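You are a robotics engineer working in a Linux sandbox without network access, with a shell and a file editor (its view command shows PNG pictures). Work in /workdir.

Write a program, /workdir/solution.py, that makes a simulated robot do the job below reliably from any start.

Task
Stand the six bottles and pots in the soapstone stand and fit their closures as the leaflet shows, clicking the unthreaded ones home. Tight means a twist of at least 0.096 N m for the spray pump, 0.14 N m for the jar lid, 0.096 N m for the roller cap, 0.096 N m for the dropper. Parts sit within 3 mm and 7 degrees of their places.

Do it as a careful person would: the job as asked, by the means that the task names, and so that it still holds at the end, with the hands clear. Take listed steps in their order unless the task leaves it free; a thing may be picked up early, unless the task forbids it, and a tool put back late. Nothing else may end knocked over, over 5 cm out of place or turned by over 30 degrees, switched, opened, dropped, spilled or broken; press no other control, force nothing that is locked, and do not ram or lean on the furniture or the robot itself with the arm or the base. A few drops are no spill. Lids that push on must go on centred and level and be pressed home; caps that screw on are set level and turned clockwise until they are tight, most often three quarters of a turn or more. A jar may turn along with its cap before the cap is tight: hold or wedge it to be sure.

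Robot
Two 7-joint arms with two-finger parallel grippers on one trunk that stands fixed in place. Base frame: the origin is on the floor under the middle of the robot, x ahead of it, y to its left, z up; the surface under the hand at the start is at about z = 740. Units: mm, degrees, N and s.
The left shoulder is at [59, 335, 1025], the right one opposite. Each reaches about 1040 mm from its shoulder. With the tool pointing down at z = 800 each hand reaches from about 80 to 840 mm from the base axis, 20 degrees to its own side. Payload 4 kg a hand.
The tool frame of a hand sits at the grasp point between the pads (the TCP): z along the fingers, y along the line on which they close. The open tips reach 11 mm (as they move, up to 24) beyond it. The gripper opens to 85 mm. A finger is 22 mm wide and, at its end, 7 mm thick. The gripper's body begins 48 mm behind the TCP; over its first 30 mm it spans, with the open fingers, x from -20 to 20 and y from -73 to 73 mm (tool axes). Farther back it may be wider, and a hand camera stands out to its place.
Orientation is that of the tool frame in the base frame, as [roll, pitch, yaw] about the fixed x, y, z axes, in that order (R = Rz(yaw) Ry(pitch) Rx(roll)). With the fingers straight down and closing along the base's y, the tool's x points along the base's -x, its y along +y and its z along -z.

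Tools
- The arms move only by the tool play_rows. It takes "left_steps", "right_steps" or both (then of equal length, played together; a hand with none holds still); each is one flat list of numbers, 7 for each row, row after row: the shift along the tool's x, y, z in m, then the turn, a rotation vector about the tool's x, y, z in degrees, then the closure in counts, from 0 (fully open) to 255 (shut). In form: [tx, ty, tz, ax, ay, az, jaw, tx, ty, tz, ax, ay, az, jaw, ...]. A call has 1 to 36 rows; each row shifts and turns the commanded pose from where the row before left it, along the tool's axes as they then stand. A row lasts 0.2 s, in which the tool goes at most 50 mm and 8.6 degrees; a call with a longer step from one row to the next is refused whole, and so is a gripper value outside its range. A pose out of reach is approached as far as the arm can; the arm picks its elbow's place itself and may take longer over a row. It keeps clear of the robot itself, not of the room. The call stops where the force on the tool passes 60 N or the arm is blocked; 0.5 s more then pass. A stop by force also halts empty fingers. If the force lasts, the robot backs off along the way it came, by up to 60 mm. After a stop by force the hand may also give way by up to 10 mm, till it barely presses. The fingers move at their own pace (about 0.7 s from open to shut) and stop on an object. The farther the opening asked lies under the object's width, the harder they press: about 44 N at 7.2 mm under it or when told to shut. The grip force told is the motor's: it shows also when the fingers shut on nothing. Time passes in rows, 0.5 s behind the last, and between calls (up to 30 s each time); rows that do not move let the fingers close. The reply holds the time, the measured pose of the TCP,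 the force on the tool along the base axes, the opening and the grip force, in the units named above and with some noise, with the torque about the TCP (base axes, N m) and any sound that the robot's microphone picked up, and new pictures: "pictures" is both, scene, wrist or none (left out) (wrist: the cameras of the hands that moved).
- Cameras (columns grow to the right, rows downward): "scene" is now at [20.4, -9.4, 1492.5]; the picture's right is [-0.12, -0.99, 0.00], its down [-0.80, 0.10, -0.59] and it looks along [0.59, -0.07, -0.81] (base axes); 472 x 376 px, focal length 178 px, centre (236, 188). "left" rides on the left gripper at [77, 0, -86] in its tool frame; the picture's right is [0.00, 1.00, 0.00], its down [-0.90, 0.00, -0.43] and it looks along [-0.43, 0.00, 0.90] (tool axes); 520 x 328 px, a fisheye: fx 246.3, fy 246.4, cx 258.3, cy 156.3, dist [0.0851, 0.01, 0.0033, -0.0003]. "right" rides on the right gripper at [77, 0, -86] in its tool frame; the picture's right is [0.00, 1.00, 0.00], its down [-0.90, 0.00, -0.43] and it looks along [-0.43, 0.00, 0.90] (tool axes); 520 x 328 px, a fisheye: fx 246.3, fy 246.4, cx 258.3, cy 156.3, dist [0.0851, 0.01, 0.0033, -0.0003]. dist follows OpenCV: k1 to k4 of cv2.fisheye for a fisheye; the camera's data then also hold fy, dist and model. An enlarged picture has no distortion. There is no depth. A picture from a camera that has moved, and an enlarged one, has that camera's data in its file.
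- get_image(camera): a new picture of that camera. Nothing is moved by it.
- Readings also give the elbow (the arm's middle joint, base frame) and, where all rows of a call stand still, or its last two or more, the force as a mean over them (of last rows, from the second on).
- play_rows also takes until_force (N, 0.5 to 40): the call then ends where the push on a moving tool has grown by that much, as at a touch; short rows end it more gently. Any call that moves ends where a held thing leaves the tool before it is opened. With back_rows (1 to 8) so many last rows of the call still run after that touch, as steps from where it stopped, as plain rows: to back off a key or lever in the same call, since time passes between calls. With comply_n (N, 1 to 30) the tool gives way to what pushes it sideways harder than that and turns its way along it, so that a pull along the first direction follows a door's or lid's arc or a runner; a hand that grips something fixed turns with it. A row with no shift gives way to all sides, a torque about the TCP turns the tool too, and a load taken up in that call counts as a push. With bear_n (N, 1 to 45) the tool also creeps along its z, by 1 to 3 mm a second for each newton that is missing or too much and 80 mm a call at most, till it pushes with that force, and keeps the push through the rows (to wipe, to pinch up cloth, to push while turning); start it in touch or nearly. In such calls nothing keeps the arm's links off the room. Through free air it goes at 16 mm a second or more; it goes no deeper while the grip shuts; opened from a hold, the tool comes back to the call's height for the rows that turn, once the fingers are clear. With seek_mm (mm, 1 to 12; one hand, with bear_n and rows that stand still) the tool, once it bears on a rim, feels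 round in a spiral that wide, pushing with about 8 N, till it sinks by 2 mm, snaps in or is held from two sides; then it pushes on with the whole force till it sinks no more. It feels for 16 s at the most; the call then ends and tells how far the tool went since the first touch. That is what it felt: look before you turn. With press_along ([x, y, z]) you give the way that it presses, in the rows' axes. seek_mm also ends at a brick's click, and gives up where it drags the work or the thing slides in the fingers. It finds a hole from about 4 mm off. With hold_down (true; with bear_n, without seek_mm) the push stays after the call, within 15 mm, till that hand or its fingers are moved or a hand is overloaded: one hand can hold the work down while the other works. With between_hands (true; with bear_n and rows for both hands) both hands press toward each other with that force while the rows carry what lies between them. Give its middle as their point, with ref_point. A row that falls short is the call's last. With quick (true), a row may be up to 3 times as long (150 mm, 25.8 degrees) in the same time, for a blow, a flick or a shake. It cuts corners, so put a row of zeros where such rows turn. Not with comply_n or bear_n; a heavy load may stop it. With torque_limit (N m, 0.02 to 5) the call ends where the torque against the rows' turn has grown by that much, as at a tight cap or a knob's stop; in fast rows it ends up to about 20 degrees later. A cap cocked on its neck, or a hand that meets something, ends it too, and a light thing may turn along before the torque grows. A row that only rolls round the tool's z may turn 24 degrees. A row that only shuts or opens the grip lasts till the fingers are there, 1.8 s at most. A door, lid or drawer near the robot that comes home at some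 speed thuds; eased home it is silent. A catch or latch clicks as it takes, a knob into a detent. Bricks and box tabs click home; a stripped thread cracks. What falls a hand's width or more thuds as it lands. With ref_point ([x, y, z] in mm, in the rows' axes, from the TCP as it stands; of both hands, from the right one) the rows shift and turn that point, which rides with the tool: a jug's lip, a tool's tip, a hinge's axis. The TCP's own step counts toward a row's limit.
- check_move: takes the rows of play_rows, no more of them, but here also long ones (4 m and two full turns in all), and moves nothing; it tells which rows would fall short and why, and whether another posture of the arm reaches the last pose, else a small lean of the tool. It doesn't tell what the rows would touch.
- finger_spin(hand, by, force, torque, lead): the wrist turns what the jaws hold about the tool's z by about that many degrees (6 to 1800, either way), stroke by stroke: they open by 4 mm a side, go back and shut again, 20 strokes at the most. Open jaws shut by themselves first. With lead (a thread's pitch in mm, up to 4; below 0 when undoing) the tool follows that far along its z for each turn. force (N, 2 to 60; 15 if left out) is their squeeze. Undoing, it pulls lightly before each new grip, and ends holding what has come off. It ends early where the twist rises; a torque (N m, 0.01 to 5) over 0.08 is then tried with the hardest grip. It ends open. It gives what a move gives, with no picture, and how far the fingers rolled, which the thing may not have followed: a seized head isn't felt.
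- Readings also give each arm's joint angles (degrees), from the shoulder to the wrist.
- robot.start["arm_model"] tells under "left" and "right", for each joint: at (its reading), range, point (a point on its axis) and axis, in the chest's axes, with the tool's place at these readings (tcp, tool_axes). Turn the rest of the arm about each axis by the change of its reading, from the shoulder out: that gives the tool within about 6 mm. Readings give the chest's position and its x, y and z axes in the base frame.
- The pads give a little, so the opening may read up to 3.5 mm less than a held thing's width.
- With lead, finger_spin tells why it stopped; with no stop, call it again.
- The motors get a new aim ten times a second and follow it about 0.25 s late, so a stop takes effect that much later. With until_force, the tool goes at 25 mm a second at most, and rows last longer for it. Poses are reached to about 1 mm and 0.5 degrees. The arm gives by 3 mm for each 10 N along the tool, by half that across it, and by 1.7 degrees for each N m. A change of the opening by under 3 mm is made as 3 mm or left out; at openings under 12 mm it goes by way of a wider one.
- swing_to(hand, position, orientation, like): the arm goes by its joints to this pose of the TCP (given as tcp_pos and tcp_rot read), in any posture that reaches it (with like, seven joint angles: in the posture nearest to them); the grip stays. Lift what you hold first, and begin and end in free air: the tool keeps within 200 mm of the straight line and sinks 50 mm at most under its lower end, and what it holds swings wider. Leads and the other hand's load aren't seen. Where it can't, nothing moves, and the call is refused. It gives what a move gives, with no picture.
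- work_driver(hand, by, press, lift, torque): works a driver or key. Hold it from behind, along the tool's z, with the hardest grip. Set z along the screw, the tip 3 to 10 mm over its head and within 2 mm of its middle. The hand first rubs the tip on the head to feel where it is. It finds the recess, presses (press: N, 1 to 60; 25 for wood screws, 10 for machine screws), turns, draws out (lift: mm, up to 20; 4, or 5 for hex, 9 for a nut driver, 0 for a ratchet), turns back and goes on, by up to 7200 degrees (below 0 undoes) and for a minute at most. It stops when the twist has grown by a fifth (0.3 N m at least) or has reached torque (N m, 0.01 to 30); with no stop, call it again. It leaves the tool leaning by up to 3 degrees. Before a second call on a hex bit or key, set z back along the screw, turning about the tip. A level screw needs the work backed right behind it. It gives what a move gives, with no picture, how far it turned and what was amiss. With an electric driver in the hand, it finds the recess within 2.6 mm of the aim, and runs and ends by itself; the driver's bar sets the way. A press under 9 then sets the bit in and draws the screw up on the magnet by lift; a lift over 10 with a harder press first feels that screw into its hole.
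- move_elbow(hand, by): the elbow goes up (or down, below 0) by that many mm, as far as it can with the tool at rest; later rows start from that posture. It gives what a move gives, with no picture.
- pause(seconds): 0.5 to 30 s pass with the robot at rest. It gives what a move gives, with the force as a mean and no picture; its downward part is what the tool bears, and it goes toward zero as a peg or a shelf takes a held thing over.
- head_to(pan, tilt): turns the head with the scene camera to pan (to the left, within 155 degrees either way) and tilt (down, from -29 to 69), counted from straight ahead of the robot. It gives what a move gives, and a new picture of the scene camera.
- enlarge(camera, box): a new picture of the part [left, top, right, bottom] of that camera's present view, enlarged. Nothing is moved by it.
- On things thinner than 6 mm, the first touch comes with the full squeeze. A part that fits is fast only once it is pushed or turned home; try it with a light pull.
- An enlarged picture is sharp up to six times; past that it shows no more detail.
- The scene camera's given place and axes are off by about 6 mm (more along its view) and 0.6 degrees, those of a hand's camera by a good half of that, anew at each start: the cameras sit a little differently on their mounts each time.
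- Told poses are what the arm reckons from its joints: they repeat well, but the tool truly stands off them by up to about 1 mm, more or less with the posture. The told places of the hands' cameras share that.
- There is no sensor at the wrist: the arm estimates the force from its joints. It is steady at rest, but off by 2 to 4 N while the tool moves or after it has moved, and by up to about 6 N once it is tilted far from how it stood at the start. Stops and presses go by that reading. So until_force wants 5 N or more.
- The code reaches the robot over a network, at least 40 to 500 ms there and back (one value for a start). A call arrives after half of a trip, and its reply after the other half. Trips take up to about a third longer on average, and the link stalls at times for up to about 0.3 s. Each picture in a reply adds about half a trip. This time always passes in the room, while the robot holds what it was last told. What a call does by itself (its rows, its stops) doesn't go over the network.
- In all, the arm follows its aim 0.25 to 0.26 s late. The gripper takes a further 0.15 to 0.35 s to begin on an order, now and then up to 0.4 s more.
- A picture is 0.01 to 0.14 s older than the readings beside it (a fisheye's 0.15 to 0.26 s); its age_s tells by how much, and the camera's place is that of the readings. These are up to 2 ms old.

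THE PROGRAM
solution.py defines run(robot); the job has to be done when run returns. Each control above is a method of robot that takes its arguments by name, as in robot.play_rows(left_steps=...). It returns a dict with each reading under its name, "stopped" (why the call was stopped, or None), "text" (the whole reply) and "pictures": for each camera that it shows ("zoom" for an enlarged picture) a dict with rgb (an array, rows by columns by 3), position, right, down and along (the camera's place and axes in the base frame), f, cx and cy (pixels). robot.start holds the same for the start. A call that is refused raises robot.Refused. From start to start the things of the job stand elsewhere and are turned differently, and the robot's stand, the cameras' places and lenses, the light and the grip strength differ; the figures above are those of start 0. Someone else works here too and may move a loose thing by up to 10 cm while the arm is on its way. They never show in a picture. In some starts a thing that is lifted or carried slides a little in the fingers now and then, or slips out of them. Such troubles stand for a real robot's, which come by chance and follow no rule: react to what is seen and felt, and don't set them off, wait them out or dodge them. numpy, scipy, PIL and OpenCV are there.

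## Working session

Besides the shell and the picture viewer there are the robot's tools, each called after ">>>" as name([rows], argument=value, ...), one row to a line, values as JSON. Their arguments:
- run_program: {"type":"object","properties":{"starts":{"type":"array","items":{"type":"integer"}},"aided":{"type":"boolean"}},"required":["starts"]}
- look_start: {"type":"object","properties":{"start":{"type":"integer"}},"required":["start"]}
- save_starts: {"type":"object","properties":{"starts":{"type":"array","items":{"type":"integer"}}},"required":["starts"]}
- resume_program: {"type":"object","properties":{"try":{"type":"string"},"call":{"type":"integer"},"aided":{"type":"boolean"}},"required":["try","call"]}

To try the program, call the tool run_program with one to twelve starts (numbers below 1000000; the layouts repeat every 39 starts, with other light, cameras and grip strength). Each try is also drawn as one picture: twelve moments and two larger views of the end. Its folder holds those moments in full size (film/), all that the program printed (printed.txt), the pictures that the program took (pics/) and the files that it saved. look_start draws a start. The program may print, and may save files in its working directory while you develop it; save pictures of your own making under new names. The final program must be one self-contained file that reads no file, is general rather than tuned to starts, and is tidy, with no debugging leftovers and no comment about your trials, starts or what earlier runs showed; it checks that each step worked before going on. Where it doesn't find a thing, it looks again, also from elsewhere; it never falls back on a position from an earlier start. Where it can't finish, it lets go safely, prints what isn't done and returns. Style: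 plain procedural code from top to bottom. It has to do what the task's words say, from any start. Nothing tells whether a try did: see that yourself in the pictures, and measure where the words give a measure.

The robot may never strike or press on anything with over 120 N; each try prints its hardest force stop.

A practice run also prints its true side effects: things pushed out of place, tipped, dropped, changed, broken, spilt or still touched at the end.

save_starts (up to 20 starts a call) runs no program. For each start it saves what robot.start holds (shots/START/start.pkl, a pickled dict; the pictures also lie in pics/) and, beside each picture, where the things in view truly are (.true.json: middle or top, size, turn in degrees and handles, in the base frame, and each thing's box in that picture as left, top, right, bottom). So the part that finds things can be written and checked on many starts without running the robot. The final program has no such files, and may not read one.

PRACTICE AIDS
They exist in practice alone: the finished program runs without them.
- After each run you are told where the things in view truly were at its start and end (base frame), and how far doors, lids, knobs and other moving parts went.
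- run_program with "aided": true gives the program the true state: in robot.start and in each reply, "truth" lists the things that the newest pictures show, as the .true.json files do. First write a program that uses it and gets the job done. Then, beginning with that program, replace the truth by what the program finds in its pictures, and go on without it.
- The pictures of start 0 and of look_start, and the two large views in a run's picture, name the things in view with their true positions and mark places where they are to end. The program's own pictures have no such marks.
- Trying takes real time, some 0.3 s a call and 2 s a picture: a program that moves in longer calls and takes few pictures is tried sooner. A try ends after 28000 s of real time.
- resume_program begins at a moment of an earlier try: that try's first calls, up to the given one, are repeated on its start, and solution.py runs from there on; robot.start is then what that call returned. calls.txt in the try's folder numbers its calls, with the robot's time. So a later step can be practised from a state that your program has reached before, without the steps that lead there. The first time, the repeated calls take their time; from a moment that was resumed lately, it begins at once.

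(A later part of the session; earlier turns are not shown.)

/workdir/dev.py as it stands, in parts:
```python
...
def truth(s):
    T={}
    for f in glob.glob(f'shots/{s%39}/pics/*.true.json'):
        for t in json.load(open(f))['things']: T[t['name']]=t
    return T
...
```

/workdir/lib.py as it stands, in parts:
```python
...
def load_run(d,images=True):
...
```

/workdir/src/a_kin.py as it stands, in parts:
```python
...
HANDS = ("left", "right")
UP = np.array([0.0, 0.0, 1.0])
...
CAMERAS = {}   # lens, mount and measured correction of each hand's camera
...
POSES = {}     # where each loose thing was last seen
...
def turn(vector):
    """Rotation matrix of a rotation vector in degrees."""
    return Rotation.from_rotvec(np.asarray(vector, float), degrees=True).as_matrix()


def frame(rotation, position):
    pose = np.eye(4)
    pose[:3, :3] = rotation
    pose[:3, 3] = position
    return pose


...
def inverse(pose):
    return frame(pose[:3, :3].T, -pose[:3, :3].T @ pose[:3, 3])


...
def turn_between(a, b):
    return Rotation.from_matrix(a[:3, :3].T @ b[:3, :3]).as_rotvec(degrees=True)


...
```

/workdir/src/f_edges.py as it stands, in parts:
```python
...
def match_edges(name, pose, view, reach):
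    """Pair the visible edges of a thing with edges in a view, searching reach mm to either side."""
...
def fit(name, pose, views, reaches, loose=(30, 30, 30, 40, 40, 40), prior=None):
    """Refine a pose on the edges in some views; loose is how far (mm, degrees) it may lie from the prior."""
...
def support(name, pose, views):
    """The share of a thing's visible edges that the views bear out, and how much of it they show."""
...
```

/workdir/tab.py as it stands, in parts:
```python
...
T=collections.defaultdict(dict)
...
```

```bash
cd /workdir; cat src/e_room.py src/f_edges.py src/g_look.py
```

```text
def table_picture(views, height, step):
    """The plane at a height as the views show it, and the place (x, y) of each of its cells."""
    places = np.stack(np.meshgrid(np.arange(100, 1250, step), np.arange(-1100, 1100, step), indexing="ij"), axis=-1)
    picture = np.zeros(places.shape[:2] + (3,), np.uint8)
    for view in views:
        pixels = project(view, np.dstack([places, np.full(places.shape[:2], height)]))
        picture[inside(view, pixels)] = sample(view["rgb"], pixels[inside(view, pixels)])
    return picture, places


def blobs(mask, least):
    count, labels, stats, _ = cv2.connectedComponentsWithStats(mask.astype(np.uint8))
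    order = sorted(range(1, count), key=lambda k: -stats[k, cv2.CC_STAT_AREA])
    return [labels == k for k in order if stats[k, cv2.CC_STAT_AREA] >= least]


def block(low, high):
    middle, half = np.add(low, high) / 2, np.subtract(high, low) / 2
    return prism(frame(np.eye(3), middle), half[0], half[1], -half[2], half[2])


def find_room(views):
    """Find the table's top between the walls, the leaflet and the boards."""
    step, top = 4, ROOM["top"]
    picture, places = table_picture(views, top, step)
    shade = tint(cv2.GaussianBlur(picture, (0, 0), 0.8))
    x, y = places[..., 0], places[..., 1]
    wood_tint = np.median(shade[(np.abs(x - 350) < 70) & (np.abs(y) < 250)], axis=0)
    wood = np.linalg.norm((shade - wood_tint) / [0.17, 0.32], axis=2) < 1
    wood = blobs(ndimage.binary_opening(wood, np.ones((2, 2))), 0)[0]
    front, back = x[wood.sum(axis=1) > 25, 0][[0, -1]]
    right, left = y[0, wood.sum(axis=0) > 25][[0, -1]]
    ROOM.update(low=np.array([front, right]), high=np.array([back, left]))
    fixtures = ROOM["fixtures"]
    fixtures["table"] = block([front, right - 500, top - 100], [back + 500, left + 500, top])
    fixtures["back wall"] = block([back - 10, -2000, 0], [back + 500, 2000, 2500])
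    fixtures["left wall"] = block([-500, left - 10, 0], [2000, left + 500, 2500])
    depth = np.where(wood, x, 0).max(axis=0)
    cut = (depth < back - 110) & (y[0] > right + 40) & (y[0] < left - 40)
    if cut.sum() > 25:
        foot = np.percentile(depth[cut], 55)
        span = y[0, blobs((cut & (depth < foot + 40))[None], 0)[0][0]]
        lean = frame(turn([0, LEAFLET["lean"], 0]) , [foot - 3, span.mean(), top])
        fixtures["leaflet"] = prism(lean @ frame(np.eye(3), [60, 0, 0]), 60, np.ptp(span) / 2 + 8, -30, LEAFLET["high"])
    bare = (~wood & (shade[..., 0] < wood_tint[0] - 0.1) & (x < back - 60)).astype(np.float32)
    size = 2 * np.array(BOARD["half"]) // step
    within, around = (ndimage.uniform_filter(bare, size + extra) for extra in (-2, 6))
    fit = (2.2 * within - 1.2 * around) * ((places > ROOM["low"] + 130) & (places < ROOM["high"] - 130)).all(axis=2)
    for number in range(2):
        middle = places[np.unravel_index(fit.argmax(), fit.shape)]
        fit[(np.abs(places - middle) < 2 * np.array(BOARD["half"]) + 60).all(axis=2)] = 0
        ROOM["boards"][number] = frame(np.eye(3), [*middle, top + BOARD["high"]])
        fixtures[number] = prism(ROOM["boards"][number], *BOARD["half"], -BOARD["high"], 0)


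def spot_stand(views):
    """The stand's rough pose, by the pattern of its dark pockets."""
    step, height = 3, ROOM["top"] + STAND["high"]
    picture, places = table_picture(views, height, step)
    grey = picture[..., 1:].mean(axis=2).astype(np.float32)
    grid = np.stack(np.meshgrid(*[np.arange(-48, 49) * step] * 2, indexing="ij"), axis=-1)
    on_table = ((places > ROOM["low"] + 60) & (places < ROOM["high"] - 60)).all(axis=2)[48:-48, 48:-48]
    best = (-1, None)
    for yaw in range(0, 360, 6):
        local = grid @ turn([0, 0, yaw])[:2, :2]
        pattern = np.ones(grid.shape[:2], np.float32)
        for name, place in POCKETS.items():
            pattern[np.abs(local - place).max(axis=2) < PARTS[name]["radius"]] = 0
        mask = (np.abs(local) < STAND["half"]).all(axis=2).astype(np.float32)
        scores = np.nan_to_num(cv2.matchTemplate(grey, pattern, cv2.TM_CCOEFF_NORMED, mask=mask), posinf=0) * on_table
        row, column = np.unravel_index(scores.argmax(), scores.shape)
        if scores.max() > best[0]:
            best = (scores.max(), frame(turn([0, 0, yaw]), [*places[row + 48, column + 48], height]))
    return best


def square_edges(middle, half_x, half_y, count, sign):
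    spread = np.linspace(-0.85, 0.85, count)[:, None]
    sides = np.array([[1, 0, 0], [0, 1, 0], [-1, 0, 0], [0, -1, 0]])
    points = [(side + spread * np.cross(UP, side)) * [half_x, half_y, 0] + [*middle, 0] for side in sides]
    return np.concatenate(points), np.repeat(sides * sign, count, axis=0)


def flat_outline(name):
    """The top edges of the stand with its empty pockets, or of a board."""
    if name == "board":
        squares = [square_edges((0, 0), *np.subtract(BOARD["half"], BOARD["rim"]), 30, 1)]
    else:
        squares = [square_edges((0, 0), *STAND["half"], 20, 1)]
        squares += [square_edges(place, *[PARTS[part]["radius"] + 0.5] * 2, 8, -1)
                    for part, place in POCKETS.items() if not seated(part)]
    points, outward = (np.concatenate(column) for column in zip(*squares))
    return {"points": points, "outward": outward, "tangents": np.cross(UP, outward),
            "weights": np.full(len(points), 3.0), "outer": np.ones(len(points), bool)}


def outline(name, eye):
    """The edges of a thing that show from a place in its own frame."""
    if name not in PARTS:
        return flat_outline(name)
    shape = PARTS[name]
    points, normals, folds = shape["points"], shape["normals"], shape["folds"]
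    sight = unit(eye - points)
    below, above = (normals[:-1] * sight).sum(axis=2), (normals[1:] * sight).sum(axis=2)
    rim = ((below > 0) != (above > 0)) & (folds > 0)
    crease = (below > 0) & (above > 0) & (np.abs(folds) > 60)
    around = np.broadcast_to(np.cross(UP, shape["outward"]), points.shape)
    keep = rim | crease
    groups = [(points[keep], (normals[:-1] + normals[1:])[keep], around[keep],
               (shape["lengths"] * np.where(rim, 1, 0.3))[keep], rim[keep])]
    band, column = np.nonzero((above[:-1] > 0) != (np.roll(above[:-1], -1, axis=1) > 0))
    beside = (column + 1) % points.shape[1]
    share = (above[band, column] / (above[band, column] - above[band, beside]))[:, None]
    low, high, out = (rows[at, column] + share * (rows[at, beside] - rows[at, column])
                      for rows, at in ((points, band), (points, band + 1), (normals, band + 1)))
    length = np.linalg.norm(high - low, axis=1)
    counts = np.ceil(length / 2).astype(int)
    line = np.repeat(np.arange(len(band)), counts)
    along = (np.arange(len(line)) - (np.cumsum(counts) - counts)[line] + 0.5) / counts[line]
    groups.append((low[line] + along[:, None] * (high - low)[line], out[line], unit(high - low)[line],
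                   length[line] / counts[line], np.ones(len(line), bool)))
    level, radius = shape.get("mouth", (0, 0))
    if radius and (eye[2] - level) * (1 if level else -1) > 0.25 * np.linalg.norm(eye):
        circle = np.exp(1j * np.linspace(0, 2 * np.pi, 32, endpoint=False))
        out = np.c_[circle.real, circle.imag, np.zeros(32)]
        groups.append((out * radius + UP * level, -out, np.cross(UP, out), np.full(32, radius / 8), np.zeros(32, bool)))
    points, outward, tangents, weights, outer = (np.concatenate(column) for column in zip(*groups))
    sight = eye - points
    across = np.cross(tangents, unit(sight))
    weights = weights * np.linalg.norm(across, axis=1)
    across = unit(across) * np.sign((across * outward).sum(axis=1) + 1e-9)[:, None]
    backed = outer & blocked(points + 0.6 * across, -sight, shape["core"])
    keep = ~blocked(points, sight, shape["core"])
    return {"points": points[keep], "outward": across[keep], "tangents": tangents[keep],
            "weights": (weights * np.where(backed, 0.4, 1))[keep], "outer": (outer & ~backed)[keep]}


def screens(view, name):
    """What may hide a thing in a view: the fingers and the other things."""
    rows = [row for thing, pose in POSES.items() if thing not in (name, "stand") for row in part_prisms(thing, pose)]
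    if view["hand"]:
        rows += [prism(view["tool"] @ box[0], box[1] + 1, box[2] + 1, box[3] - 1, box[4] + 1)
                 for box in gripper_boxes(view["opening"])[:12]]
        if view.get("held") and view["held"][0] != name:
            rows += part_prisms(view["held"][0], view["tool"] @ view["held"][1])
    return np.array(rows).reshape(-1, 16)


def edge_search(view, pixels, normals, reach, polarity):
    """How far along each normal the most likely edge lies, and how strong it is."""
    steps = np.arange(-np.ceil(reach) - 1.5, np.ceil(reach) + 1.6, 0.5)
    sideways = np.array([-2, 0, 2])[:, None, None, None] * (normals[:, None, ::-1] * [1, -1])
    profile = sample(colours(view), pixels[:, None] + steps[:, None] * normals[:, None] + sideways).mean(axis=0)
    slope = profile[:, :-4] - profile[:, 4:]
    strength = np.linalg.norm(slope, axis=2) if polarity is None else np.maximum(slope @ polarity, 0)
    before, middle, after = strength[:, :-2], strength[:, 1:-1], strength[:, 2:]
    places = steps[3:-3]
    merit = ((middle >= before) & (middle > after)) * middle / (middle + 25) * np.exp(-(places / reach) ** 2)
    at = np.arange(len(pixels)), merit.argmax(axis=1)
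    bend = np.minimum(before[at] - 2 * middle[at] + after[at], -1e-6)
    return places[at[1]] + np.clip(0.25 * (before[at] - after[at]) / bend, -0.5, 0.5), middle[at] * (merit[at] > 0)


def match_edges(name, pose, view, reach):
    """Pair the visible edges of a thing with edges in a view, searching reach mm to either side."""
    eye = view["pose"][:3, 3]
    edges = outline(name, placed(inverse(pose), eye))
    points = placed(pose, edges["points"])
    pixels = project(view, points)
    scale = view["f"] / max(np.linalg.norm(points.mean(axis=0) - eye), 1)
    keep = inside(view, pixels, 3)
    keep[keep] = ~blocked(points[keep], eye - points[keep], screens(view, name))
    seen = edges["weights"][keep].sum() / edges["weights"].sum()
    edges = {key: column[keep] for key, column in edges.items()}
    points, pixels = points[keep], pixels[keep]
    normals = unit(project(view, points + edges["tangents"] @ pose[:3, :3].T) - pixels)[:, ::-1] * [1, -1]
    outward = project(view, points + edges["outward"] @ pose[:3, :3].T) - pixels
    normals *= np.sign((normals * outward).sum(axis=1) + 1e-9)[:, None]
    polarity = {"stand": np.array([1, 0, -0.7]), "board": np.array([0, 0, -1.5])}.get(name)
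    offsets, strength = edge_search(view, pixels, normals, max(reach * scale, 2), polarity)
    return dict(edges, world=points, pixels=pixels, normals=normals, offsets=offsets, strength=strength,
                scale=scale, seen=seen)


def fit(name, pose, views, reaches, loose=(30, 30, 30, 40, 40, 40), prior=None):
    """Refine a pose on the edges in some views; loose is how far (mm, degrees) it may lie from the prior."""
    prior = pose if prior is None else prior
    middle = PARTS[name]["middle"] if name in PARTS else np.zeros(3)
    stiffness = 1 / np.square(loose)
    for reach in reaches:
        centre = placed(pose, middle)
        rows, errors, weights, noise = [np.zeros((0, 6))], [[]], [[]], [[]]
        for view in views:
            match = match_edges(name, pose, view, reach)
            local = placed(inverse(view["pose"]), match["world"])
            lean = (match["normals"] * local[:, :2]).sum(axis=1) / local[:, 2]
            push = np.c_[match["normals"], -lean] @ view["pose"][:3, :3].T
            rows.append(np.c_[push, np.radians(np.cross(match["world"] - centre, push))])
            errors.append(match["offsets"] * local[:, 2] / view["f"])
            blur = np.hypot(0.2, 0.5 / match["scale"])
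            weights.append(match["weights"] * np.clip((match["strength"] - 3) / 12, 0, 1) / blur ** 2 / 12)
            noise.append(np.full(len(local), blur))
        rows, errors, weights, noise = (np.concatenate(column) for column in (rows, errors, weights, noise))
        strayed = np.r_[centre - placed(prior, middle), pose[:3, :3] @ turn_between(prior, pose)]
        step = np.zeros(6)
        for share in (0.6, 0.4, 0.25, 0.15):
            trust = weights / (1 + ((errors - rows @ step) / np.maximum(noise, share * reach)) ** 2) ** 2
            step = np.linalg.solve(rows.T * trust @ rows + np.diag(stiffness), rows.T * trust @ errors - stiffness * strayed)
        rotation = turn(step[3:]) @ pose[:3, :3]
        pose = frame(rotation, centre + step[:3] - rotation @ middle)
    return pose


def support(name, pose, views):
    """The share of a thing's visible edges that the views bear out, and how much of it they show."""
    found = total = seen = 0.0
    for view in views:
        match = match_edges(name, pose, view, 1.2)
        near = np.exp(-(match["offsets"] / np.hypot(0.9, 0.6 * match["scale"])) ** 2)
        found += (match["weights"] * near * np.clip((match["strength"] - 4) / 8, 0, 1)).sum()
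        total += match["weights"].sum()
        seen += match["seen"]
    return found / max(total, 1), seen


def seated(name):
    return False


def corners(pose, half):
    return placed(pose, [[x * half[0], y * half[1], 0] for x in (-1, 1) for y in (-1, 1)])


def calibrate(hand):
    """Measure how the hand's camera sits on its mount, from views of the stand from several sides."""
    views, matches = [], []
    side = 1 if hand == "left" else -1
    for yaw, lean in ((150, 0), (95, 10), (45, 45), (0, 0), (-10, 50), (-55, 20), (-100, 5), (-40, 50), (20, 25)):
        if len(views) >= 7:
            break
        try:
            travel(hand, viewpoint(hand, POSES["stand"][:3, 3], 320, yaw * side, lean))
        except Setback:
            continue
        settle()
        view = photograph(hand, corners(POSES["stand"], STAND["half"]))
        guesses = [POSES["stand"] @ frame(turn([0, 0, spin]), [0, 0, 0]) for spin in ((0,) if views else (0, 180))]
        guesses = [fit("stand", pose, [view], (14, 10, 6, 3), (15, 15, 4, 0.5, 0.5, 8)) for pose in guesses]
        pose = max(guesses, key=lambda guess: support("stand", guess, [view])[0])
        pose = fit("stand", pose, [view], (2, 1.5, 1), (10, 10, 10, 2, 2, 2))
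        if support("stand", pose, [view])[0] > 0.6:
            POSES["stand"] = level(pose)
            views.append(view)
            matches.append(match_edges("stand", pose, view, 1))
    if len(views) < 4:
        raise Setback(f"the {hand} camera does not see the stand well")

    def misfit(values):
        fix = frame(turn(values[3:6]), values[:3])
        stand = POSES["stand"] @ frame(turn(UP * values[9]), values[6:9])
        errors = [values[:6] * [0.1, 0.1, 0.1, 2, 2, 6]]
        for view, match in zip(views, matches):
            pixels = project(dict(view, pose=view["told"] @ fix), placed(stand, match["points"]))
            error = ((pixels - match["pixels"]) * match["normals"]).sum(axis=1) - match["offsets"]
            errors.append(error[match["strength"] > 12])
        return np.concatenate(errors)

    values = optimize.least_squares(misfit, np.zeros(10), loss="soft_l1", f_scale=0.3).x
    CAMERAS[hand]["fix"] = frame(turn(values[3:6]), values[:3])
    POSES["stand"] = POSES["stand"] @ frame(turn(UP * values[9]), values[6:9])
    print(hand, len(views), values.round(2), POSES["stand"][:3, 3].round(1))


def level(pose):
    return frame(turn(UP * np.degrees(np.arctan2(pose[1, 0], pose[0, 0]))), pose[:3, 3])


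def survey(hand):
    """Overlapping views from above of the hand's half of the table."""
    middle = np.mean([pose[:3, 3] for pose in ROOM["boards"].values()], axis=0)
    side = 1 if hand == "left" else -1
    views = []
    for column, y in enumerate(middle[1] + side * np.array([40, 235, 430])):
        for x in (middle[0] + np.array([-290, -150, -10, 110]))[::-1 if column % 2 else 1]:
            try:
                travel(hand, viewpoint(hand, np.array([x, min(y, ROOM["high"][1] - 150), ROOM["top"]]), 350, 0, 25))
            except Setback:
                continue
            settle()
            views += [snap(hand, [left, 20, left + 170, 190]) for left in (93, 253)]
    return views


def look_round():
    """The head camera's views of the table."""
    whole = make_view(call("get_image", camera="scene")["pictures"]["scene"])
    views = [whole]
    for y in (300, -100, -500):
        pixels = project(whole, ball(np.array([600, y, ROOM["top"]]), 330)[[0, 1, 3, 4]])
        box = np.clip([pixels.min(axis=0), pixels.max(axis=0)], 0, whole["rgb"].shape[1::-1])
        views.append(make_view(call("enlarge", camera="scene", box=box.astype(int).ravel().tolist())["pictures"]["zoom"]))
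    return views


def begin(robot):
    LINK["robot"] = robot
    NOW.update(robot.start)
    learn_arms(robot.start)
    learn_cameras(robot.start)
    for shape in PARTS.values():
        prepare_shape(shape)
    ROOM.update(top=TABLE, boards={}, fixtures={"trunk": block([-200, -200, 0], [90, 200, 1600]),
                                                "table": block([150, -2000, 0], [2000, 2000, TABLE + 150])})
    JAWS.update(left=85, right=85)
    for hand in HANDS[::-1]:
        rest(hand)
    views = look_round()
    find_room(views)
    POSES["stand"] = spot_stand(views)[1]
```

```bash
cd /workdir; cat src/g_find.py lib.py dbg.py x4.py t20.py t21.py t16.py
```

```text
def hues(view):
    """The tint of each pixel against the stand's, and its brightness against the picture's."""
    if "hues" not in view:
        smooth = cv2.GaussianBlur(view["rgb"].astype(np.float32), (0, 0), 1.0)
        bright = np.log(smooth.max(axis=2) + 6)
        view["hues"] = np.dstack([tint(smooth) - CAMERAS[view["hand"]]["white"],
                                  bright - np.percentile(bright[::8, ::8], 60)]).astype(np.float32)
    return view["hues"]


def likeness(name, hue):
    """From 0 to 1: how well hues agree with a thing's colour."""
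    start, run = np.array(COLOURS[name][:2]), np.subtract(COLOURS[name][2:4], COLOURS[name][:2])
    off = hue[..., :2] - start
    off = off - np.clip(off @ run / (run @ run), 0, 1)[..., None] * run
    alike = np.exp(-0.5 * (off * off).sum(axis=-1) / COLOURS[name][4] ** 2)
    dark = np.clip((-0.35 - hue[..., 2]) / 0.35, 0, 1)
    if name in DARK:
        return alike * dark
    return alike * (1 - dark) if COLOURS[name][4] < 0.055 else alike


def templates(name):
    """A thing's outline, thinned to few points, for each direction from which it may be seen."""
    shape = PARTS[name]
    if "templates" not in shape:
        table = []
        for pitch in np.arange(3.75, 180, 7.5):
            for spin in np.arange(5, 90, 10) if shape["square"] else [0]:
                edges = outline(name, shape["middle"] + 330 * turn(UP * spin) @ turn([0, pitch, 0]) @ UP)
                total = np.cumsum(edges["weights"])
                picks = np.searchsorted(total, (np.arange(44) + 0.5) / 44 * total[-1])
                table.append(np.c_[edges["points"], edges["outward"], edges["outer"]][picks])
        shape["templates"] = np.array(table).reshape(24, -1, 44, 7)
    return shape["templates"]


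def attitudes(name):
    """The ways in which a thing may lie or stand."""
    shape = PARTS[name]
    slender = shape["height"] > 6 * shape["radius"]
    tilts = (0, 8, 68, 79, 90, 100, 110, 121) if slender else (0, 15, 30, 45, 60, 75, 90, 102, 120, 140, 160, 180)
    rotations = []
    for tilt in (0,) if name in SLEEVES else tilts:
        count = max(1, round(np.sin(np.radians(tilt)) * np.clip(0.7 * shape["height"], 20, 60)))
        spins = (0,) if not shape["square"] else (0, 15, 30, 45, 60, 75) if count == 1 else (0, 30, 60)
        rotations += [(heading, tilt, spin) for heading in np.arange(count) * 360 / count for spin in spins]
    return Rotation.from_euler("ZYZ", rotations, degrees=True).as_matrix()


def evidence(name, view, centre, radius):
    """Round a place, for sixteen outward directions: how much each spot looks like the thing's edge."""
    scale = view["f"] / np.linalg.norm(centre - view["pose"][:3, 3])
    cell, half = 1.3 * scale, int(radius / 1.3) + 2
    corner = project(view, centre) - cell * half
    pixels = corner + cell * np.stack(np.meshgrid(*[np.arange(2 * half)] * 2), axis=-1)
    picture = sample(cv2.GaussianBlur(colours(view), (0, 0), 0.35 * cell), pixels)
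    alike = cv2.GaussianBlur(likeness(name, sample(hues(view), pixels)).astype(np.float32), (0, 0), 1.3)
    down, right = np.gradient(picture, axis=(0, 1))
    whole = (down ** 2 + right ** 2).sum(axis=2) + 1e-6
    slopes = np.gradient(alike)
    maps = np.zeros((2, 16, 2 * half, 2 * half), np.float32)
    for k, angle in enumerate(np.arange(8) * np.pi / 8):
        part = ((np.cos(angle) * right + np.sin(angle) * down) ** 2).sum(axis=2)
        edge = (part / whole) ** 3 * part / (part + 50)
        edge = cv2.GaussianBlur(cv2.dilate(edge.astype(np.float32), np.ones((2, 2)), anchor=(0, 0)), (0, 0), 0.8)
        fall = -3 * (np.cos(angle) * slopes[1] + np.sin(angle) * slopes[0])
        maps[0, k], maps[0, k + 8], maps[1, k], maps[1, k + 8] = edge, edge, edge + fall, edge - fall
    return np.where(inside(view, pixels), maps, np.float32(0.45)), corner, cell


def floors(place, radius):
    """The heights of what a thing near a place may rest on."""
    levels = []
    for pose, half in [(pose, BOARD["half"]) for pose in ROOM["boards"].values()] + [(POSES["stand"], STAND["half"])]:
        beyond = (np.abs(placed(inverse(pose), [*place[:2], 0])[:2]) - half).max()
        if beyond < -radius:
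            return [pose[2, 3]]
        if beyond < radius:
            levels += [pose[2, 3], (pose[2, 3] + ROOM["top"]) / 2]
    return levels + [ROOM["top"], ROOM["top"] + 5]


def guesses(name, place, views, count):
    """The poses near a place at which a thing's outline agrees best with some views."""
    shape, table, rotations = PARTS[name], templates(name), attitudes(name)
    skin = shape["points"][:, ::4].reshape(-1, 3) - shape["middle"]
    extent = np.linalg.norm(skin, axis=1).max()
    centres = np.c_[np.tile(place[:2], (len(rotations), 1)), -(rotations[:, 2] @ skin.T).min(axis=1)]
    spread = np.arange(-6, 7) * max(1.5, shape["radius"] / 10)
    levels = np.unique(floors(place, extent))
    centres[:, 2] += levels[0]
    shifts = np.stack(np.meshgrid(spread, spread, levels - levels[0]), axis=-1).reshape(-1, 3)
    scores = np.zeros((len(rotations), len(shifts)), np.float32)
    middle = centres.mean(axis=0)
    for view in views:
        maps, corner, cell = evidence(name, view, middle, 1.25 * extent + 0.5 * np.ptp(centres[:, 2]) + 24)
        eye = np.einsum("nij,ni->nj", rotations, unit(view["pose"][:3, 3] - centres))
        heading = np.degrees(np.arctan2(eye[:, 1], eye[:, 0])) % 360
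        rest = heading % 90 if shape["square"] else 0 * heading
        edges = table[np.minimum(np.degrees(np.arccos(eye[:, 2])) // 7.5, 23).astype(int), (rest // 10).astype(int) % 9]
        turned = (rotations @ turn((heading - rest)[:, None] * UP)).transpose(0, 2, 1)
        points = (edges[..., :3] - shape["middle"]) @ turned + centres[:, None]
        pixels = project(view, points)
        outward = project(view, points + edges[..., 3:6] @ turned) - pixels
        bins = np.round(np.arctan2(outward[..., 1], outward[..., 0]) * 8 / np.pi) % 16 + 16 * edges[..., 6]
        size = maps.shape[-1]
        cells = np.clip(np.round((pixels - corner) / cell), 0, size - 1)
        moves = np.round((project(view, middle + shifts) - project(view, middle)) / cell) @ [1, size]
        index = ((bins * size + cells[..., 1]) * size + cells[..., 0]).astype(np.int32)
        for column in index.T:
            scores += maps.take(column[:, None] + moves.astype(np.int32), mode="clip")
    best, poses = scores.max(axis=1), []
    for _ in range(min(count, len(best))):
        k = best.argmax()
        poses.append((best[k] / 44 / len(views), frame(rotations[k], centres[k] + shifts[scores[k].argmax()]
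                                                       - rotations[k] @ shape["middle"])))
        alike = rotations[:, :, 2] @ rotations[k, :, 2] > np.cos(np.radians(min(25, 900 / shape["height"])))
        if shape["square"]:
            alike &= np.abs(rotations[k, :, 0] @ rotations[:, :, :2]).max(axis=1) > 0.9
        best[alike] = -np.inf
    return poses


def merit(name, pose, views):
    """How much speaks for a pose: edges found and colours that agree, less those that are missing."""
    total = length = 0.0
    for view in views:
        match = match_edges(name, pose, view, 1.2)
        near = np.exp(-(match["offsets"] / np.hypot(1.0, 0.7 * match["scale"])) ** 2)
        found = near * np.clip((match["strength"] - 3) / 8, 0, 1)
        within, without = (likeness(name, sample(hues(view), match["pixels"] + match["normals"] * match["scale"] * step))
                           for step in (-1.5, 2.0))
        total += match["weights"] @ (found - 0.45 + 0.4 * match["outer"] * (within - without - 0.3))
        length += match["weights"] @ match["outer"]
    return total / (length + 40)


def views_of(place, views, count):
    """Some of the views that show a place, from directions as unlike as can be."""
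    place = np.array([*place[:2], ROOM["top"] + 25])
    views = [view for view in views if inside(view, project(view, place), 12)]
    rays = [unit(view["pose"][:3, 3] - place) for view in views]
    worth = [ray[2] ** 2 * (1 if inside(view, project(view, ball(place, 35))).all() else 0.4)
             for ray, view in zip(rays, views)]
    chosen = []
    while len(chosen) < min(count, len(views)):
        chosen.append(max(range(len(views)), key=lambda k: worth[k] * min(
            [40] + [angle_between(rays[k], rays[other]) for other in chosen])))
    return [views[k] for k in dict.fromkeys(chosen)]


def search_at(name, place, views, least=0.0):
    """The best pose of a thing near a place, and its merit."""
    views = views_of(place, views, 5)
    best = (-1.0, None)
    for score, pose in guesses(name, place, views[:4], 5) if views else ():
        if score > least:
            pose = fit(name, pose, views, (4, 3, 2, 1.5, 1.2), (8, 8, 4) + ((0.2,) * 3 if name in SLEEVES else (12,) * 3))
            best = max(best, (merit(name, pose, views), pose), key=lambda pair: pair[0])
            least = max(least, 0.75 * score)
    return best


def colour_spots(names, views):
    """For each thing, the places on the table where the views agree on its colour."""
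    step = 3
    grid = np.stack(np.meshgrid(*[np.arange(low, high, step) for low, high in zip(ROOM["low"], ROOM["high"])],
                                indexing="ij"), axis=-1)
    points = np.c_[grid.reshape(-1, 2), np.full(grid[..., 0].size, ROOM["top"] + 19)]
    cells, shades = [], []
    for view in views:
        pixels = project(view, points)
        cells.append(np.nonzero(inside(view, pixels))[0])
        shades.append(sample(hues(view), pixels[cells[-1]]))
    cells, shades = np.concatenate(cells), np.concatenate(shades)
    counts = np.bincount(cells, minlength=len(points)) + 0.5
    free = prism_distance(points, np.array([ROOM["fixtures"].get("leaflet", ROOM["fixtures"]["back wall"])]))[0] > 6
    on_stand = prism_distance(points - 10 * UP, np.array(part_prisms("stand", POSES["stand"])))[0] < 2
    on_board = prism_distance(points - 14 * UP, np.array([ROOM["fixtures"][key] for key in ROOM["boards"]])) < -4.9
    spots = {}
    for name in names:
        votes = np.bincount(cells, likeness(name, shades), len(points)) / counts * free
        votes *= ndimage.binary_erosion(on_board.any(axis=0).reshape(grid.shape[:2]), iterations=3).ravel() \
            if name in SLEEVES else ~(on_stand & (abs(COLOURS[name][0]) < 0.05))
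        sigma = 0.55 * PARTS[name]["radius"] / step
        near, wide = (ndimage.gaussian_filter(votes.reshape(grid.shape[:2]), sigma * k) for k in (1, 3))
        peak = near - 0.7 * wide
        tops = (peak == ndimage.maximum_filter(peak, 5)) & (peak > max(0.04, 0.2 * peak.max()))
        spots[name] = grid[tops][np.argsort(-peak[tops])]
    return spots


def overlap(name, pose):
    """How deep a thing at a pose would be inside the others."""
    rows = [row for thing, at in POSES.items() if thing not in (name, "stand") for row in part_prisms(thing, at)]
    shape = PARTS[name]
    points = placed(pose, np.r_[shape["skin"][::3], np.linspace(0, shape["height"], 12)[:, None] * UP])
    return -prism_distance(points, np.array(rows)).min() if rows else -1.0


def search(names, views, enough=0.12):
    """Look for things all over the table and note those that are found."""
    found = []
    for name, places in colour_spots(names, views).items():
        least = 0.35
        for place in places[:8]:
            score, pose = search_at(name, place, views, least)
            if score > enough:
                found.append((score * PARTS[name]["radius"] ** 0.3, name, pose))
                least = max(least, score + 0.1)
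    for score, name, pose in sorted(found, key=lambda entry: -entry[0]):
        if name not in POSES and overlap(name, pose) < 3.5:
            POSES[name] = pose
    return found
import glob,pickle,time,sys,json
for _f in sorted(glob.glob('/workdir/src/[a-x]_*.py')): exec(compile(open(_f).read(),_f,'exec'))
from dev import load,truth,tile,ortho
from PIL import Image
np.set_printoptions(precision=2,suppress=True,linewidth=170)
for _s in PARTS.values(): prepare_shape(_s)
def start_of(s):
    st=pickle.load(open(f'/workdir/shots/{s%39}/start.pkl','rb'));NOW.update(st);learn_arms(st);learn_cameras(st)
    ROOM.clear();ROOM.update(top=740.,fixtures={},boards={});POSES.clear();HELD.clear()
    return st
def load_run(d,images=True):
    d='/workdir/runs/'+d
    L=pickle.load(open(d+'/log.pkl','rb'))
    for k,g in (('ROOM',ROOM),('POSES',POSES),('CAMERAS',CAMERAS),('ARMS',ARMS),('NOW',NOW)): g.clear();g.update(L[k])
    F=sorted([f for f in glob.glob(d+'/pics/*.png') if '/000_' not in f],key=lambda f:int(f.split('/')[-1].split('_')[0]))
    if len(F)!=len(L['views']): print('COUNT',len(F),len(L['views']))
    for v,f in zip(L['views'],F):
        v['file']=f
        if images: v['rgb']=np.array(Image.open(v['file']).convert('RGB'))
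    return L
def pix(v):
    if 'rgb' not in v: v['rgb']=np.array(Image.open(v['file']).convert('RGB'))
    return v
def draw(v,name,pose,col=(255,0,0),im=None,k=1,reach=1.2,show_found=False):
    im=cv2.resize(v['rgb'],None,fx=k,fy=k,interpolation=cv2.INTER_CUBIC) if im is None else im
    m=match_edges(name,pose,v,reach)
    for p,n,o,s in zip(m['pixels'],m['normals'],m['offsets'],m['strength']):
        if show_found and s>6: cv2.circle(im,tuple(((p+o*n)*k-.5).round().astype(int).tolist()),0,(0,255,0),-1)
        cv2.circle(im,tuple((p*k-.5).round().astype(int).tolist()),0 if k<2 else 1,col,-1)
    return im
def survey_of(d):
    L=load_run(d);V=[v for v in L['views'] if v['tag']=='survey']
    pts=placed(POSES['stand'],[[x,y,0] for x in (-45,-40,40,45) for y in range(-50,60,5)])
    for h in HANDS:
        c=[sample(v['rgb'],project(v,pts)[inside(v,project(v,pts))]) for v in V if v['hand']==h]
        CAMERAS[h].setdefault('white',np.median(tint(np.concatenate(c)),0))
    for k,b in ROOM['boards'].items():
        b=fit('board',b,V,(20,12,6,3,1.5),(30,30,2,.2,.2,3));ROOM['boards'][k]=b;ROOM['fixtures'][k]=prism(b,*BOARD['half'],-10,0)
    return L,V
def crop(v,name,pose,size=150,col=(255,0,0),r=None,**kw):
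    c=placed(pose,UP*PARTS[name]['height']/2);r=r or np.hypot(PARTS[name]['height']/2,PARTS[name]['radius']*1.3)*1.15+2
    p=project(v,c);h=r*v['f']/np.linalg.norm(c-v['pose'][:3,3]);k=size/(2*h)
    M=np.array([[k,0,-(p[0]-h)*k+.5*k-.5],[0,k,-(p[1]-h)*k+.5*k-.5]]);im=cv2.warpAffine(v['rgb'],M,(size,size),flags=cv2.INTER_CUBIC)
    im=(255*(im/255.)**.8).astype('u1')
    if col is not None:
      m=match_edges(name,pose,v,1.2)
      for q in m['pixels']:
        x,y=((q-p+h)*k-.5).round().astype(int)
        if 0<=x<size and 0<=y<size: im[y,x]=col
    return im
def err(name,pose,T):
    if name not in T: return None
    t=T[name];c=placed(pose,UP*PARTS[name]['height']/2)
    return np.r_[c-t['centre'],angle_between(pose[:3,2],UP)-t['tilt']]


import pickle as _pickle, time as _time, copy as _copy
np.set_printoptions(precision=2, suppress=True, linewidth=170)
DBG = {"n": 0, "views": [], "tag": "", "t0": _time.time()}
_call, _make_view = call, make_view
def call(control, **arguments):
    DBG["n"] += 1
    return _call(control, **arguments)
def make_view(picture, hand=None):
    view = _make_view(picture, hand)
    view["n"] = DBG["n"]
    DBG["views"].append(dict({k: v for k, v in view.items() if k != "rgb"}, tag=DBG["tag"], poses=dict(POSES), time=NOW["time_s"],
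                             joints=angles(hand) if hand else None))
    return view
def dump():
    _pickle.dump({"views": DBG["views"], "ROOM": ROOM, "POSES": POSES, "CAMERAS": CAMERAS, "ARMS": ARMS, "NOW": {k: v for k, v in NOW.items() if k != "pictures"}, "extra": DBG.get("extra")}, open("log.pkl", "wb"))
_Setback_init = Setback.__init__
def _init(self, *a):
    _Setback_init(self, *a)
    open("setbacks.txt", "a").write(f"{DBG['n']} {NOW.get('time_s')} {a}\n")
Setback.__init__ = _init
def run(robot):
    try:
        DBG["tag"] = "room"
        begin(robot)
        print(ROOM["low"], ROOM["high"], [p[:2, 3] for p in ROOM["boards"].values()], POSES["stand"][:3, 3], NOW["time_s"])
        for hand in HANDS:
            DBG["tag"] = "cal"
            calibrate(hand)
            t = NOW["time_s"]
            DBG["tag"] = "survey"
            n = len(survey(hand))
            rest(hand)
            print(n, t, NOW["time_s"], round(_time.time() - DBG["t0"]), round(_time.process_time()))
    finally:
        dump()
exec(open('lib.py').read())
ims=[]
for d in sys.argv[1:]:
    L,V=survey_of('010_start'+d);T=truth(int(d));t=time.time()
    print(d,[(b[:3,3],np.degrees(b[1,0]).round(1),np.round(support('board',b,V)[0],2)) for b in ROOM['boards'].values()])
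    F=search(list(PARTS),V);print('time',time.time()-t)
    for n in PARTS:
        if n in POSES:
            vs=views_of(placed(POSES[n],PARTS[n]['middle']),V,5)
            print(n.ljust(20),np.round(sorted([f[0]/PARTS[n]['radius']**.3 for f in F if f[1]==n])[::-1],2),round(merit(n,POSES[n],vs),2),err(n,POSES[n],T) if n in T else POSES[n][:3,3])
            ims+=[crop(v,n,POSES[n]) for v in vs[:2]]
        else: print(n,'MISSING')
tile(ims,10)
exec(open('lib.py').read())
L,V=survey_of('010_start9')
for i,v in enumerate(V):
    S=POSES['stand'];m=match_edges('stand',S,v,4)
    if m['seen']>.3:
        P=fit('stand',S,[v],(5,3,2,1),(10,10,.01,.01,.01,3));m=match_edges('stand',P,v,1)
        print(i,v['hand'],(m['world'].mean(0)-v['pose'][:3,3]).round(),P[:3,3]-S[:3,3],turn_between(S,P)[2].round(2),np.round(support('stand',P,[v]),2),v['joints'].round())
b=ROOM['boards'][0]
for i,v in enumerate(V):
    m=match_edges('board',b,v,4)
    for k,s in enumerate(([1,0,0],[0,1,0],[-1,0,0],[0,-1,0])):
        ok=(m['outward']@s>.5)&(m['strength']>10)
        if ok.sum()>4 and k==0: print(i,k,(m['world'][ok].mean(0)-v['pose'][:3,3]).round(),(m['offsets'][ok]/m['scale']).round(1))
exec(open('lib.py').read())
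for d in sys.argv[1:]:
  L=load_run('010_start'+d);S=POSES['stand'];T=truth(int(d))['soapstone stand']
  for v in L['views']:
    if v['tag']!='cal': continue
    v['pose']=v['told']@CAMERAS[v['hand']]['fix']
    P=fit('stand',S,[v],(4,2,1.5,1),(10,10,10,2,2,2))
    print(d,v['hand'],P[:3,3]-S[:3,3],turn_between(S,P),np.round(support('stand',P,[v]),2),v['joints'].round())
```

View /workdir/start0/pics/000_scene.png

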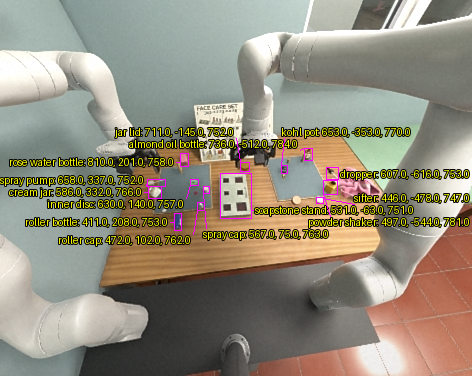

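```bash
cd /workdir; cat > t22.py <<'EOF'
exec(open('lib.py').read())
def solve(obs,S0,zprior=None):
    # obs: (told, stand pose in camera frame)
    def misfit(x):
        fix=frame(turn(x[3:6]),x[:3]);S=S0@frame(turn(UP*x[9]),x[6:9])
        e=[x[:6]/[2.5,2.5,5,.35,.35,.35]]
        for told,rel in obs:
            P=told@fix@rel
            e.append(np.r_[(P[:3,3]-S[:3,3])/.4,turn_between(S,P)/[.15,.15,.07]])
        if zprior: e.append([(S[2,3]-763)/zprior])
        return np.concatenate(e)
    r=optimize.least_squares(misfit,np.zeros(10),loss='soft_l1',f_scale=1.5)
    cov=np.linalg.inv(r.jac.T@r.jac)
    return r.x,np.sqrt(np.diag(cov)),r.fun[6:6+6*len(obs)].reshape(-1,6)
for d in sys.argv[1:]:
  L=load_run('010_start'+d);S=POSES['stand'];T=truth(int(d))['soapstone stand']
  for h in HANDS:
    obs=[]
    for v in L['views']:
      if v['hand']!=h: continue
      v['pose']=v['told']@CAMERAS[h]['fix']
      if match_edges('stand',S,v,2)['seen']<.7: continue
      P=fit('stand',S,[v],(4,2,1.5,1),(10,10,10,2,2,2))
      if support('stand',P,[v])[0]<.6: continue
      obs.append((v['told'],inverse(v['pose'])@P))
    x,sd,res=solve(obs,S)
    f=CAMERAS[h]['fix']
    print(d,h[0],len(obs),'old',f[:3,3].round(1),turn_between(np.eye(4),f),'new',x[:3].round(1),x[3:6],'stand',(S@frame(turn(UP*x[9]),x[6:9]))[:3,3]-T['centre']-[0,0,11.5],x[9].round(2),'rms',(res.std(0)*[.4,.4,.4,.15,.15,.07]))
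print(sd)
EOF
python3 t22.py 0 3 6 9 10 14 18 19 21 27 30 33; cat tab.py | head -40
```

```text
0 l 8 old [2.2 3.1 2.4] [0.1  0.03 0.35] new [1.9 3.  2.5] [ 0.08  0.08 -0.14] stand [-0.06 -0.99  1.2 ] 0.13 rms [0.22 0.2  0.2  0.03 0.02 0.01]
0 r 7 old [ 0.3  1.1 -0.4] [0.32 0.37 0.01] new [ 0.1  1.1 -0.4] [ 0.32  0.39 -0.11] stand [-0.4  -1.23  0.27] 0.12 rms [0.09 0.06 0.16 0.02 0.02 0.01]
3 l 4 old [-2.1  2.8 12. ] [-0.16 -0.13  0.09] new [-1.8  2.4 11.8] [-0.22 -0.17 -0.05] stand [ 0.91 -0.84  1.4 ] -0.69 rms [0.12 0.08 0.16 0.06 0.06 0.01]
3 r 7 old [ 2.  -0.3  1.3] [-0.17 -0.06 -0.31] new [ 2.2 -0.3  1.4] [-0.17 -0.09  0.09] stand [ 1.98 -0.21  1.06] -0.39 rms [0.12 0.22 0.24 0.09 0.04 0.01]
6 l 5 old [ -0.3  -1.  -12.2] [ 0.21  0.16 -0.08] new [ -1.1  -0.6 -11.8] [0.27 0.28 0.1 ] stand [-1.02 -0.11  1.65] 0.16 rms [0.18 0.09 0.11 0.03 0.02 0.02]
6 r 8 old [ 1.  -0.4  5. ] [-0.22 -0.27  0.22] new [ 1.  -0.4  5.1] [-0.24 -0.27  0.05] stand [0.18 0.29 0.27] 0.17 rms [0.09 0.09 0.14 0.06 0.03 0.02]
9 l 8 old [ 0.  -0.6 -0.1] [-0.23 -0.1  -0.45] new [ 0.2 -1.  -0.1] [-0.29 -0.13 -0.2 ] stand [ 0.33 -1.16  1.27] 0.46 rms [0.13 0.1  0.22 0.09 0.05 0.01]
9 r 7 old [ 2.5 -2.8 -2.5] [-0.31 -0.27  0.2 ] new [ 1.5 -2.6 -2.5] [-0.27 -0.09 -0.05] stand [ 0.61 -0.99  1.65] 0.26 rms [0.11 0.17 0.19 0.11 0.1  0.02]
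10 l 6 old [ 3.   1.  -1.1] [-0.    0.01  0.05] new [ 3.3  0.9 -1.5] [-0.03 -0.03  0.08] stand [ 1.3  -1.52  1.42] -0.38 rms [0.07 0.19 0.09 0.04 0.04 0.03]
10 r 7 old [-2.1  0.   5.3] [-0.05  0.18 -0.42] new [-2.2 -0.1  5.1] [-0.07  0.19 -0.  ] stand [ 0.86 -1.04  0.93] -0.41 rms [0.11 0.12 0.19 0.03 0.03 0.01]
14 l 6 old [-2.3 -1.4  0.9] [-0.3  -0.1  -0.22] new [-1.7  0.2  1. ] [-0.01 -0.22  0.37] stand [-0.25 -0.25  1.34] -0.44 rms [0.13 0.27 0.1  0.14 0.08 0.03]
14 r 7 old [ 1.3 -0.9  2.2] [-0.05 -0.06 -0.05] new [ 0.9 -1.   2.4] [-0.04  0.01  0.19] stand [-0.67 -1.36  0.5 ] -0.2 rms [0.25 0.2  0.4  0.06 0.04 0.02]
18 l 5 old [-2.1 -0.5  2.4] [ 0.19 -0.12  0.26] new [-2.1 -0.4  2.5] [ 0.19 -0.13 -0.33] stand [0.08 0.76 2.83] -0.84 rms [0.07 0.27 0.26 0.09 0.05 0.03]
18 r 7 old [-0.1  3.1 -3.1] [-0.23 -0.29 -1.21] new [ 0.4  3.  -3. ] [-0.25 -0.38 -0.34] stand [-0.5   0.61  0.91] -0.88 rms [0.05 0.22 0.28 0.11 0.04 0.02]
19 l 4 old [-0.5  0.7 -2.1] [-0.07 -0.02 -0.03] new [-0.6  1.  -2.1] [ 0.    0.01 -0.1 ] stand [0.43 0.04 0.97] -0.56 rms [0.03 0.2  0.09 0.02 0.02 0.02]
19 r 7 old [-2.5  2.1  1.1] [ 0.19  0.14 -0.21] new [-1.8  2.   1.2] [0.19 0.03 0.16] stand [-0.93 -0.12  0.41] -0.37 rms [0.27 0.24 0.25 0.06 0.04 0.03]
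21 l 8 old [-1.5  4.3  8.3] [-0.08 -0.11  0.53] new [-1.8  4.2  8.3] [-0.08 -0.06  0.25] stand [-0.65  0.84  2.02] -0.1 rms [0.11 0.13 0.14 0.14 0.05 0.02]
21 r 8 old [ 2.9 -2.6  0.5] [ 0.03 -0.09 -0.23] new [ 2.4 -2.7  0. ] [-0.02 -0.03 -0.31] stand [-0.68  1.11 -0.51] 0.08 rms [0.45 0.4  0.28 0.07 0.08 0.03]
27 l 7 old [-2.8  1.5  2.9] [ 0.35  0.74 -0.44] new [-2.1  0.3  3. ] [ 0.15  0.64 -0.36] stand [ 1.33 -0.53  1.48] 0.31 rms [0.15 0.16 0.11 0.16 0.07 0.04]
27 r 7 old [ 0.  -1.3  6. ] [ 0.01 -0.04  0.53] new [-0.6 -1.5  6.1] [-0.02  0.08  0.15] stand [ 0.93 -0.01  0.55] 0.39 rms [0.19 0.15 0.21 0.07 0.07 0.02]
30 l 8 old [-1.7  2.3 -0. ] [0.01 0.02 0.34] new [-1.7  2.3  0. ] [ 0.02  0.02 -0.08] stand [-0.11 -0.12  1.06] -0.16 rms [0.15 0.15 0.1  0.07 0.05 0.01]
30 r 7 old [-1.5 -4.7  6.5] [ 0.39 -0.03 -0.11] new [-1.5 -5.1  6.6] [ 0.32 -0.04 -0.05] stand [ 0.62 -0.44  0.41] -0.07 rms [0.06 0.12 0.21 0.04 0.03 0.01]
33 l 5 old [-0.3  1.5  4.8] [-0.1  -0.03  0.18] new [-0.3  1.   4.8] [-0.18 -0.04  0.57] stand [-1.07  1.01  0.93] -0.86 rms [0.17 0.08 0.19 0.25 0.07 0.02]
33 r 7 old [-1.2  0.3 -2.6] [ 0.06  0.07 -0.46] new [-1.9 -0.3 -2.6] [-0.04  0.21  0.06] stand [-0.72  0.85  0.91] -0.5 rms [0.16 0.24 0.22 0.02 0.03 0.01]
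[0.32 0.37 0.51 0.06 0.05 0.15 0.18 0.18 0.52 0.14]
import json,glob,collections
T=collections.defaultdict(dict)
for s in range(40):
    for f in glob.glob(f'shots/{s}/pics/*.true.json'):
        for t in json.load(open(f))['things']:
            T[t['name']][s]=t
for n,d in T.items():
    print('==',n,len(d),next(iter(d.values()))['size'], set(k for t in d.values() for k in t))
    print('  '+' | '.join(f"{s}:{int(t['centre'][0])},{int(t['centre'][1])},{int(t['centre'][2])} t{t['tilt']} y{int(t['yaw'])}" for s,t in sorted(d.items())))
```

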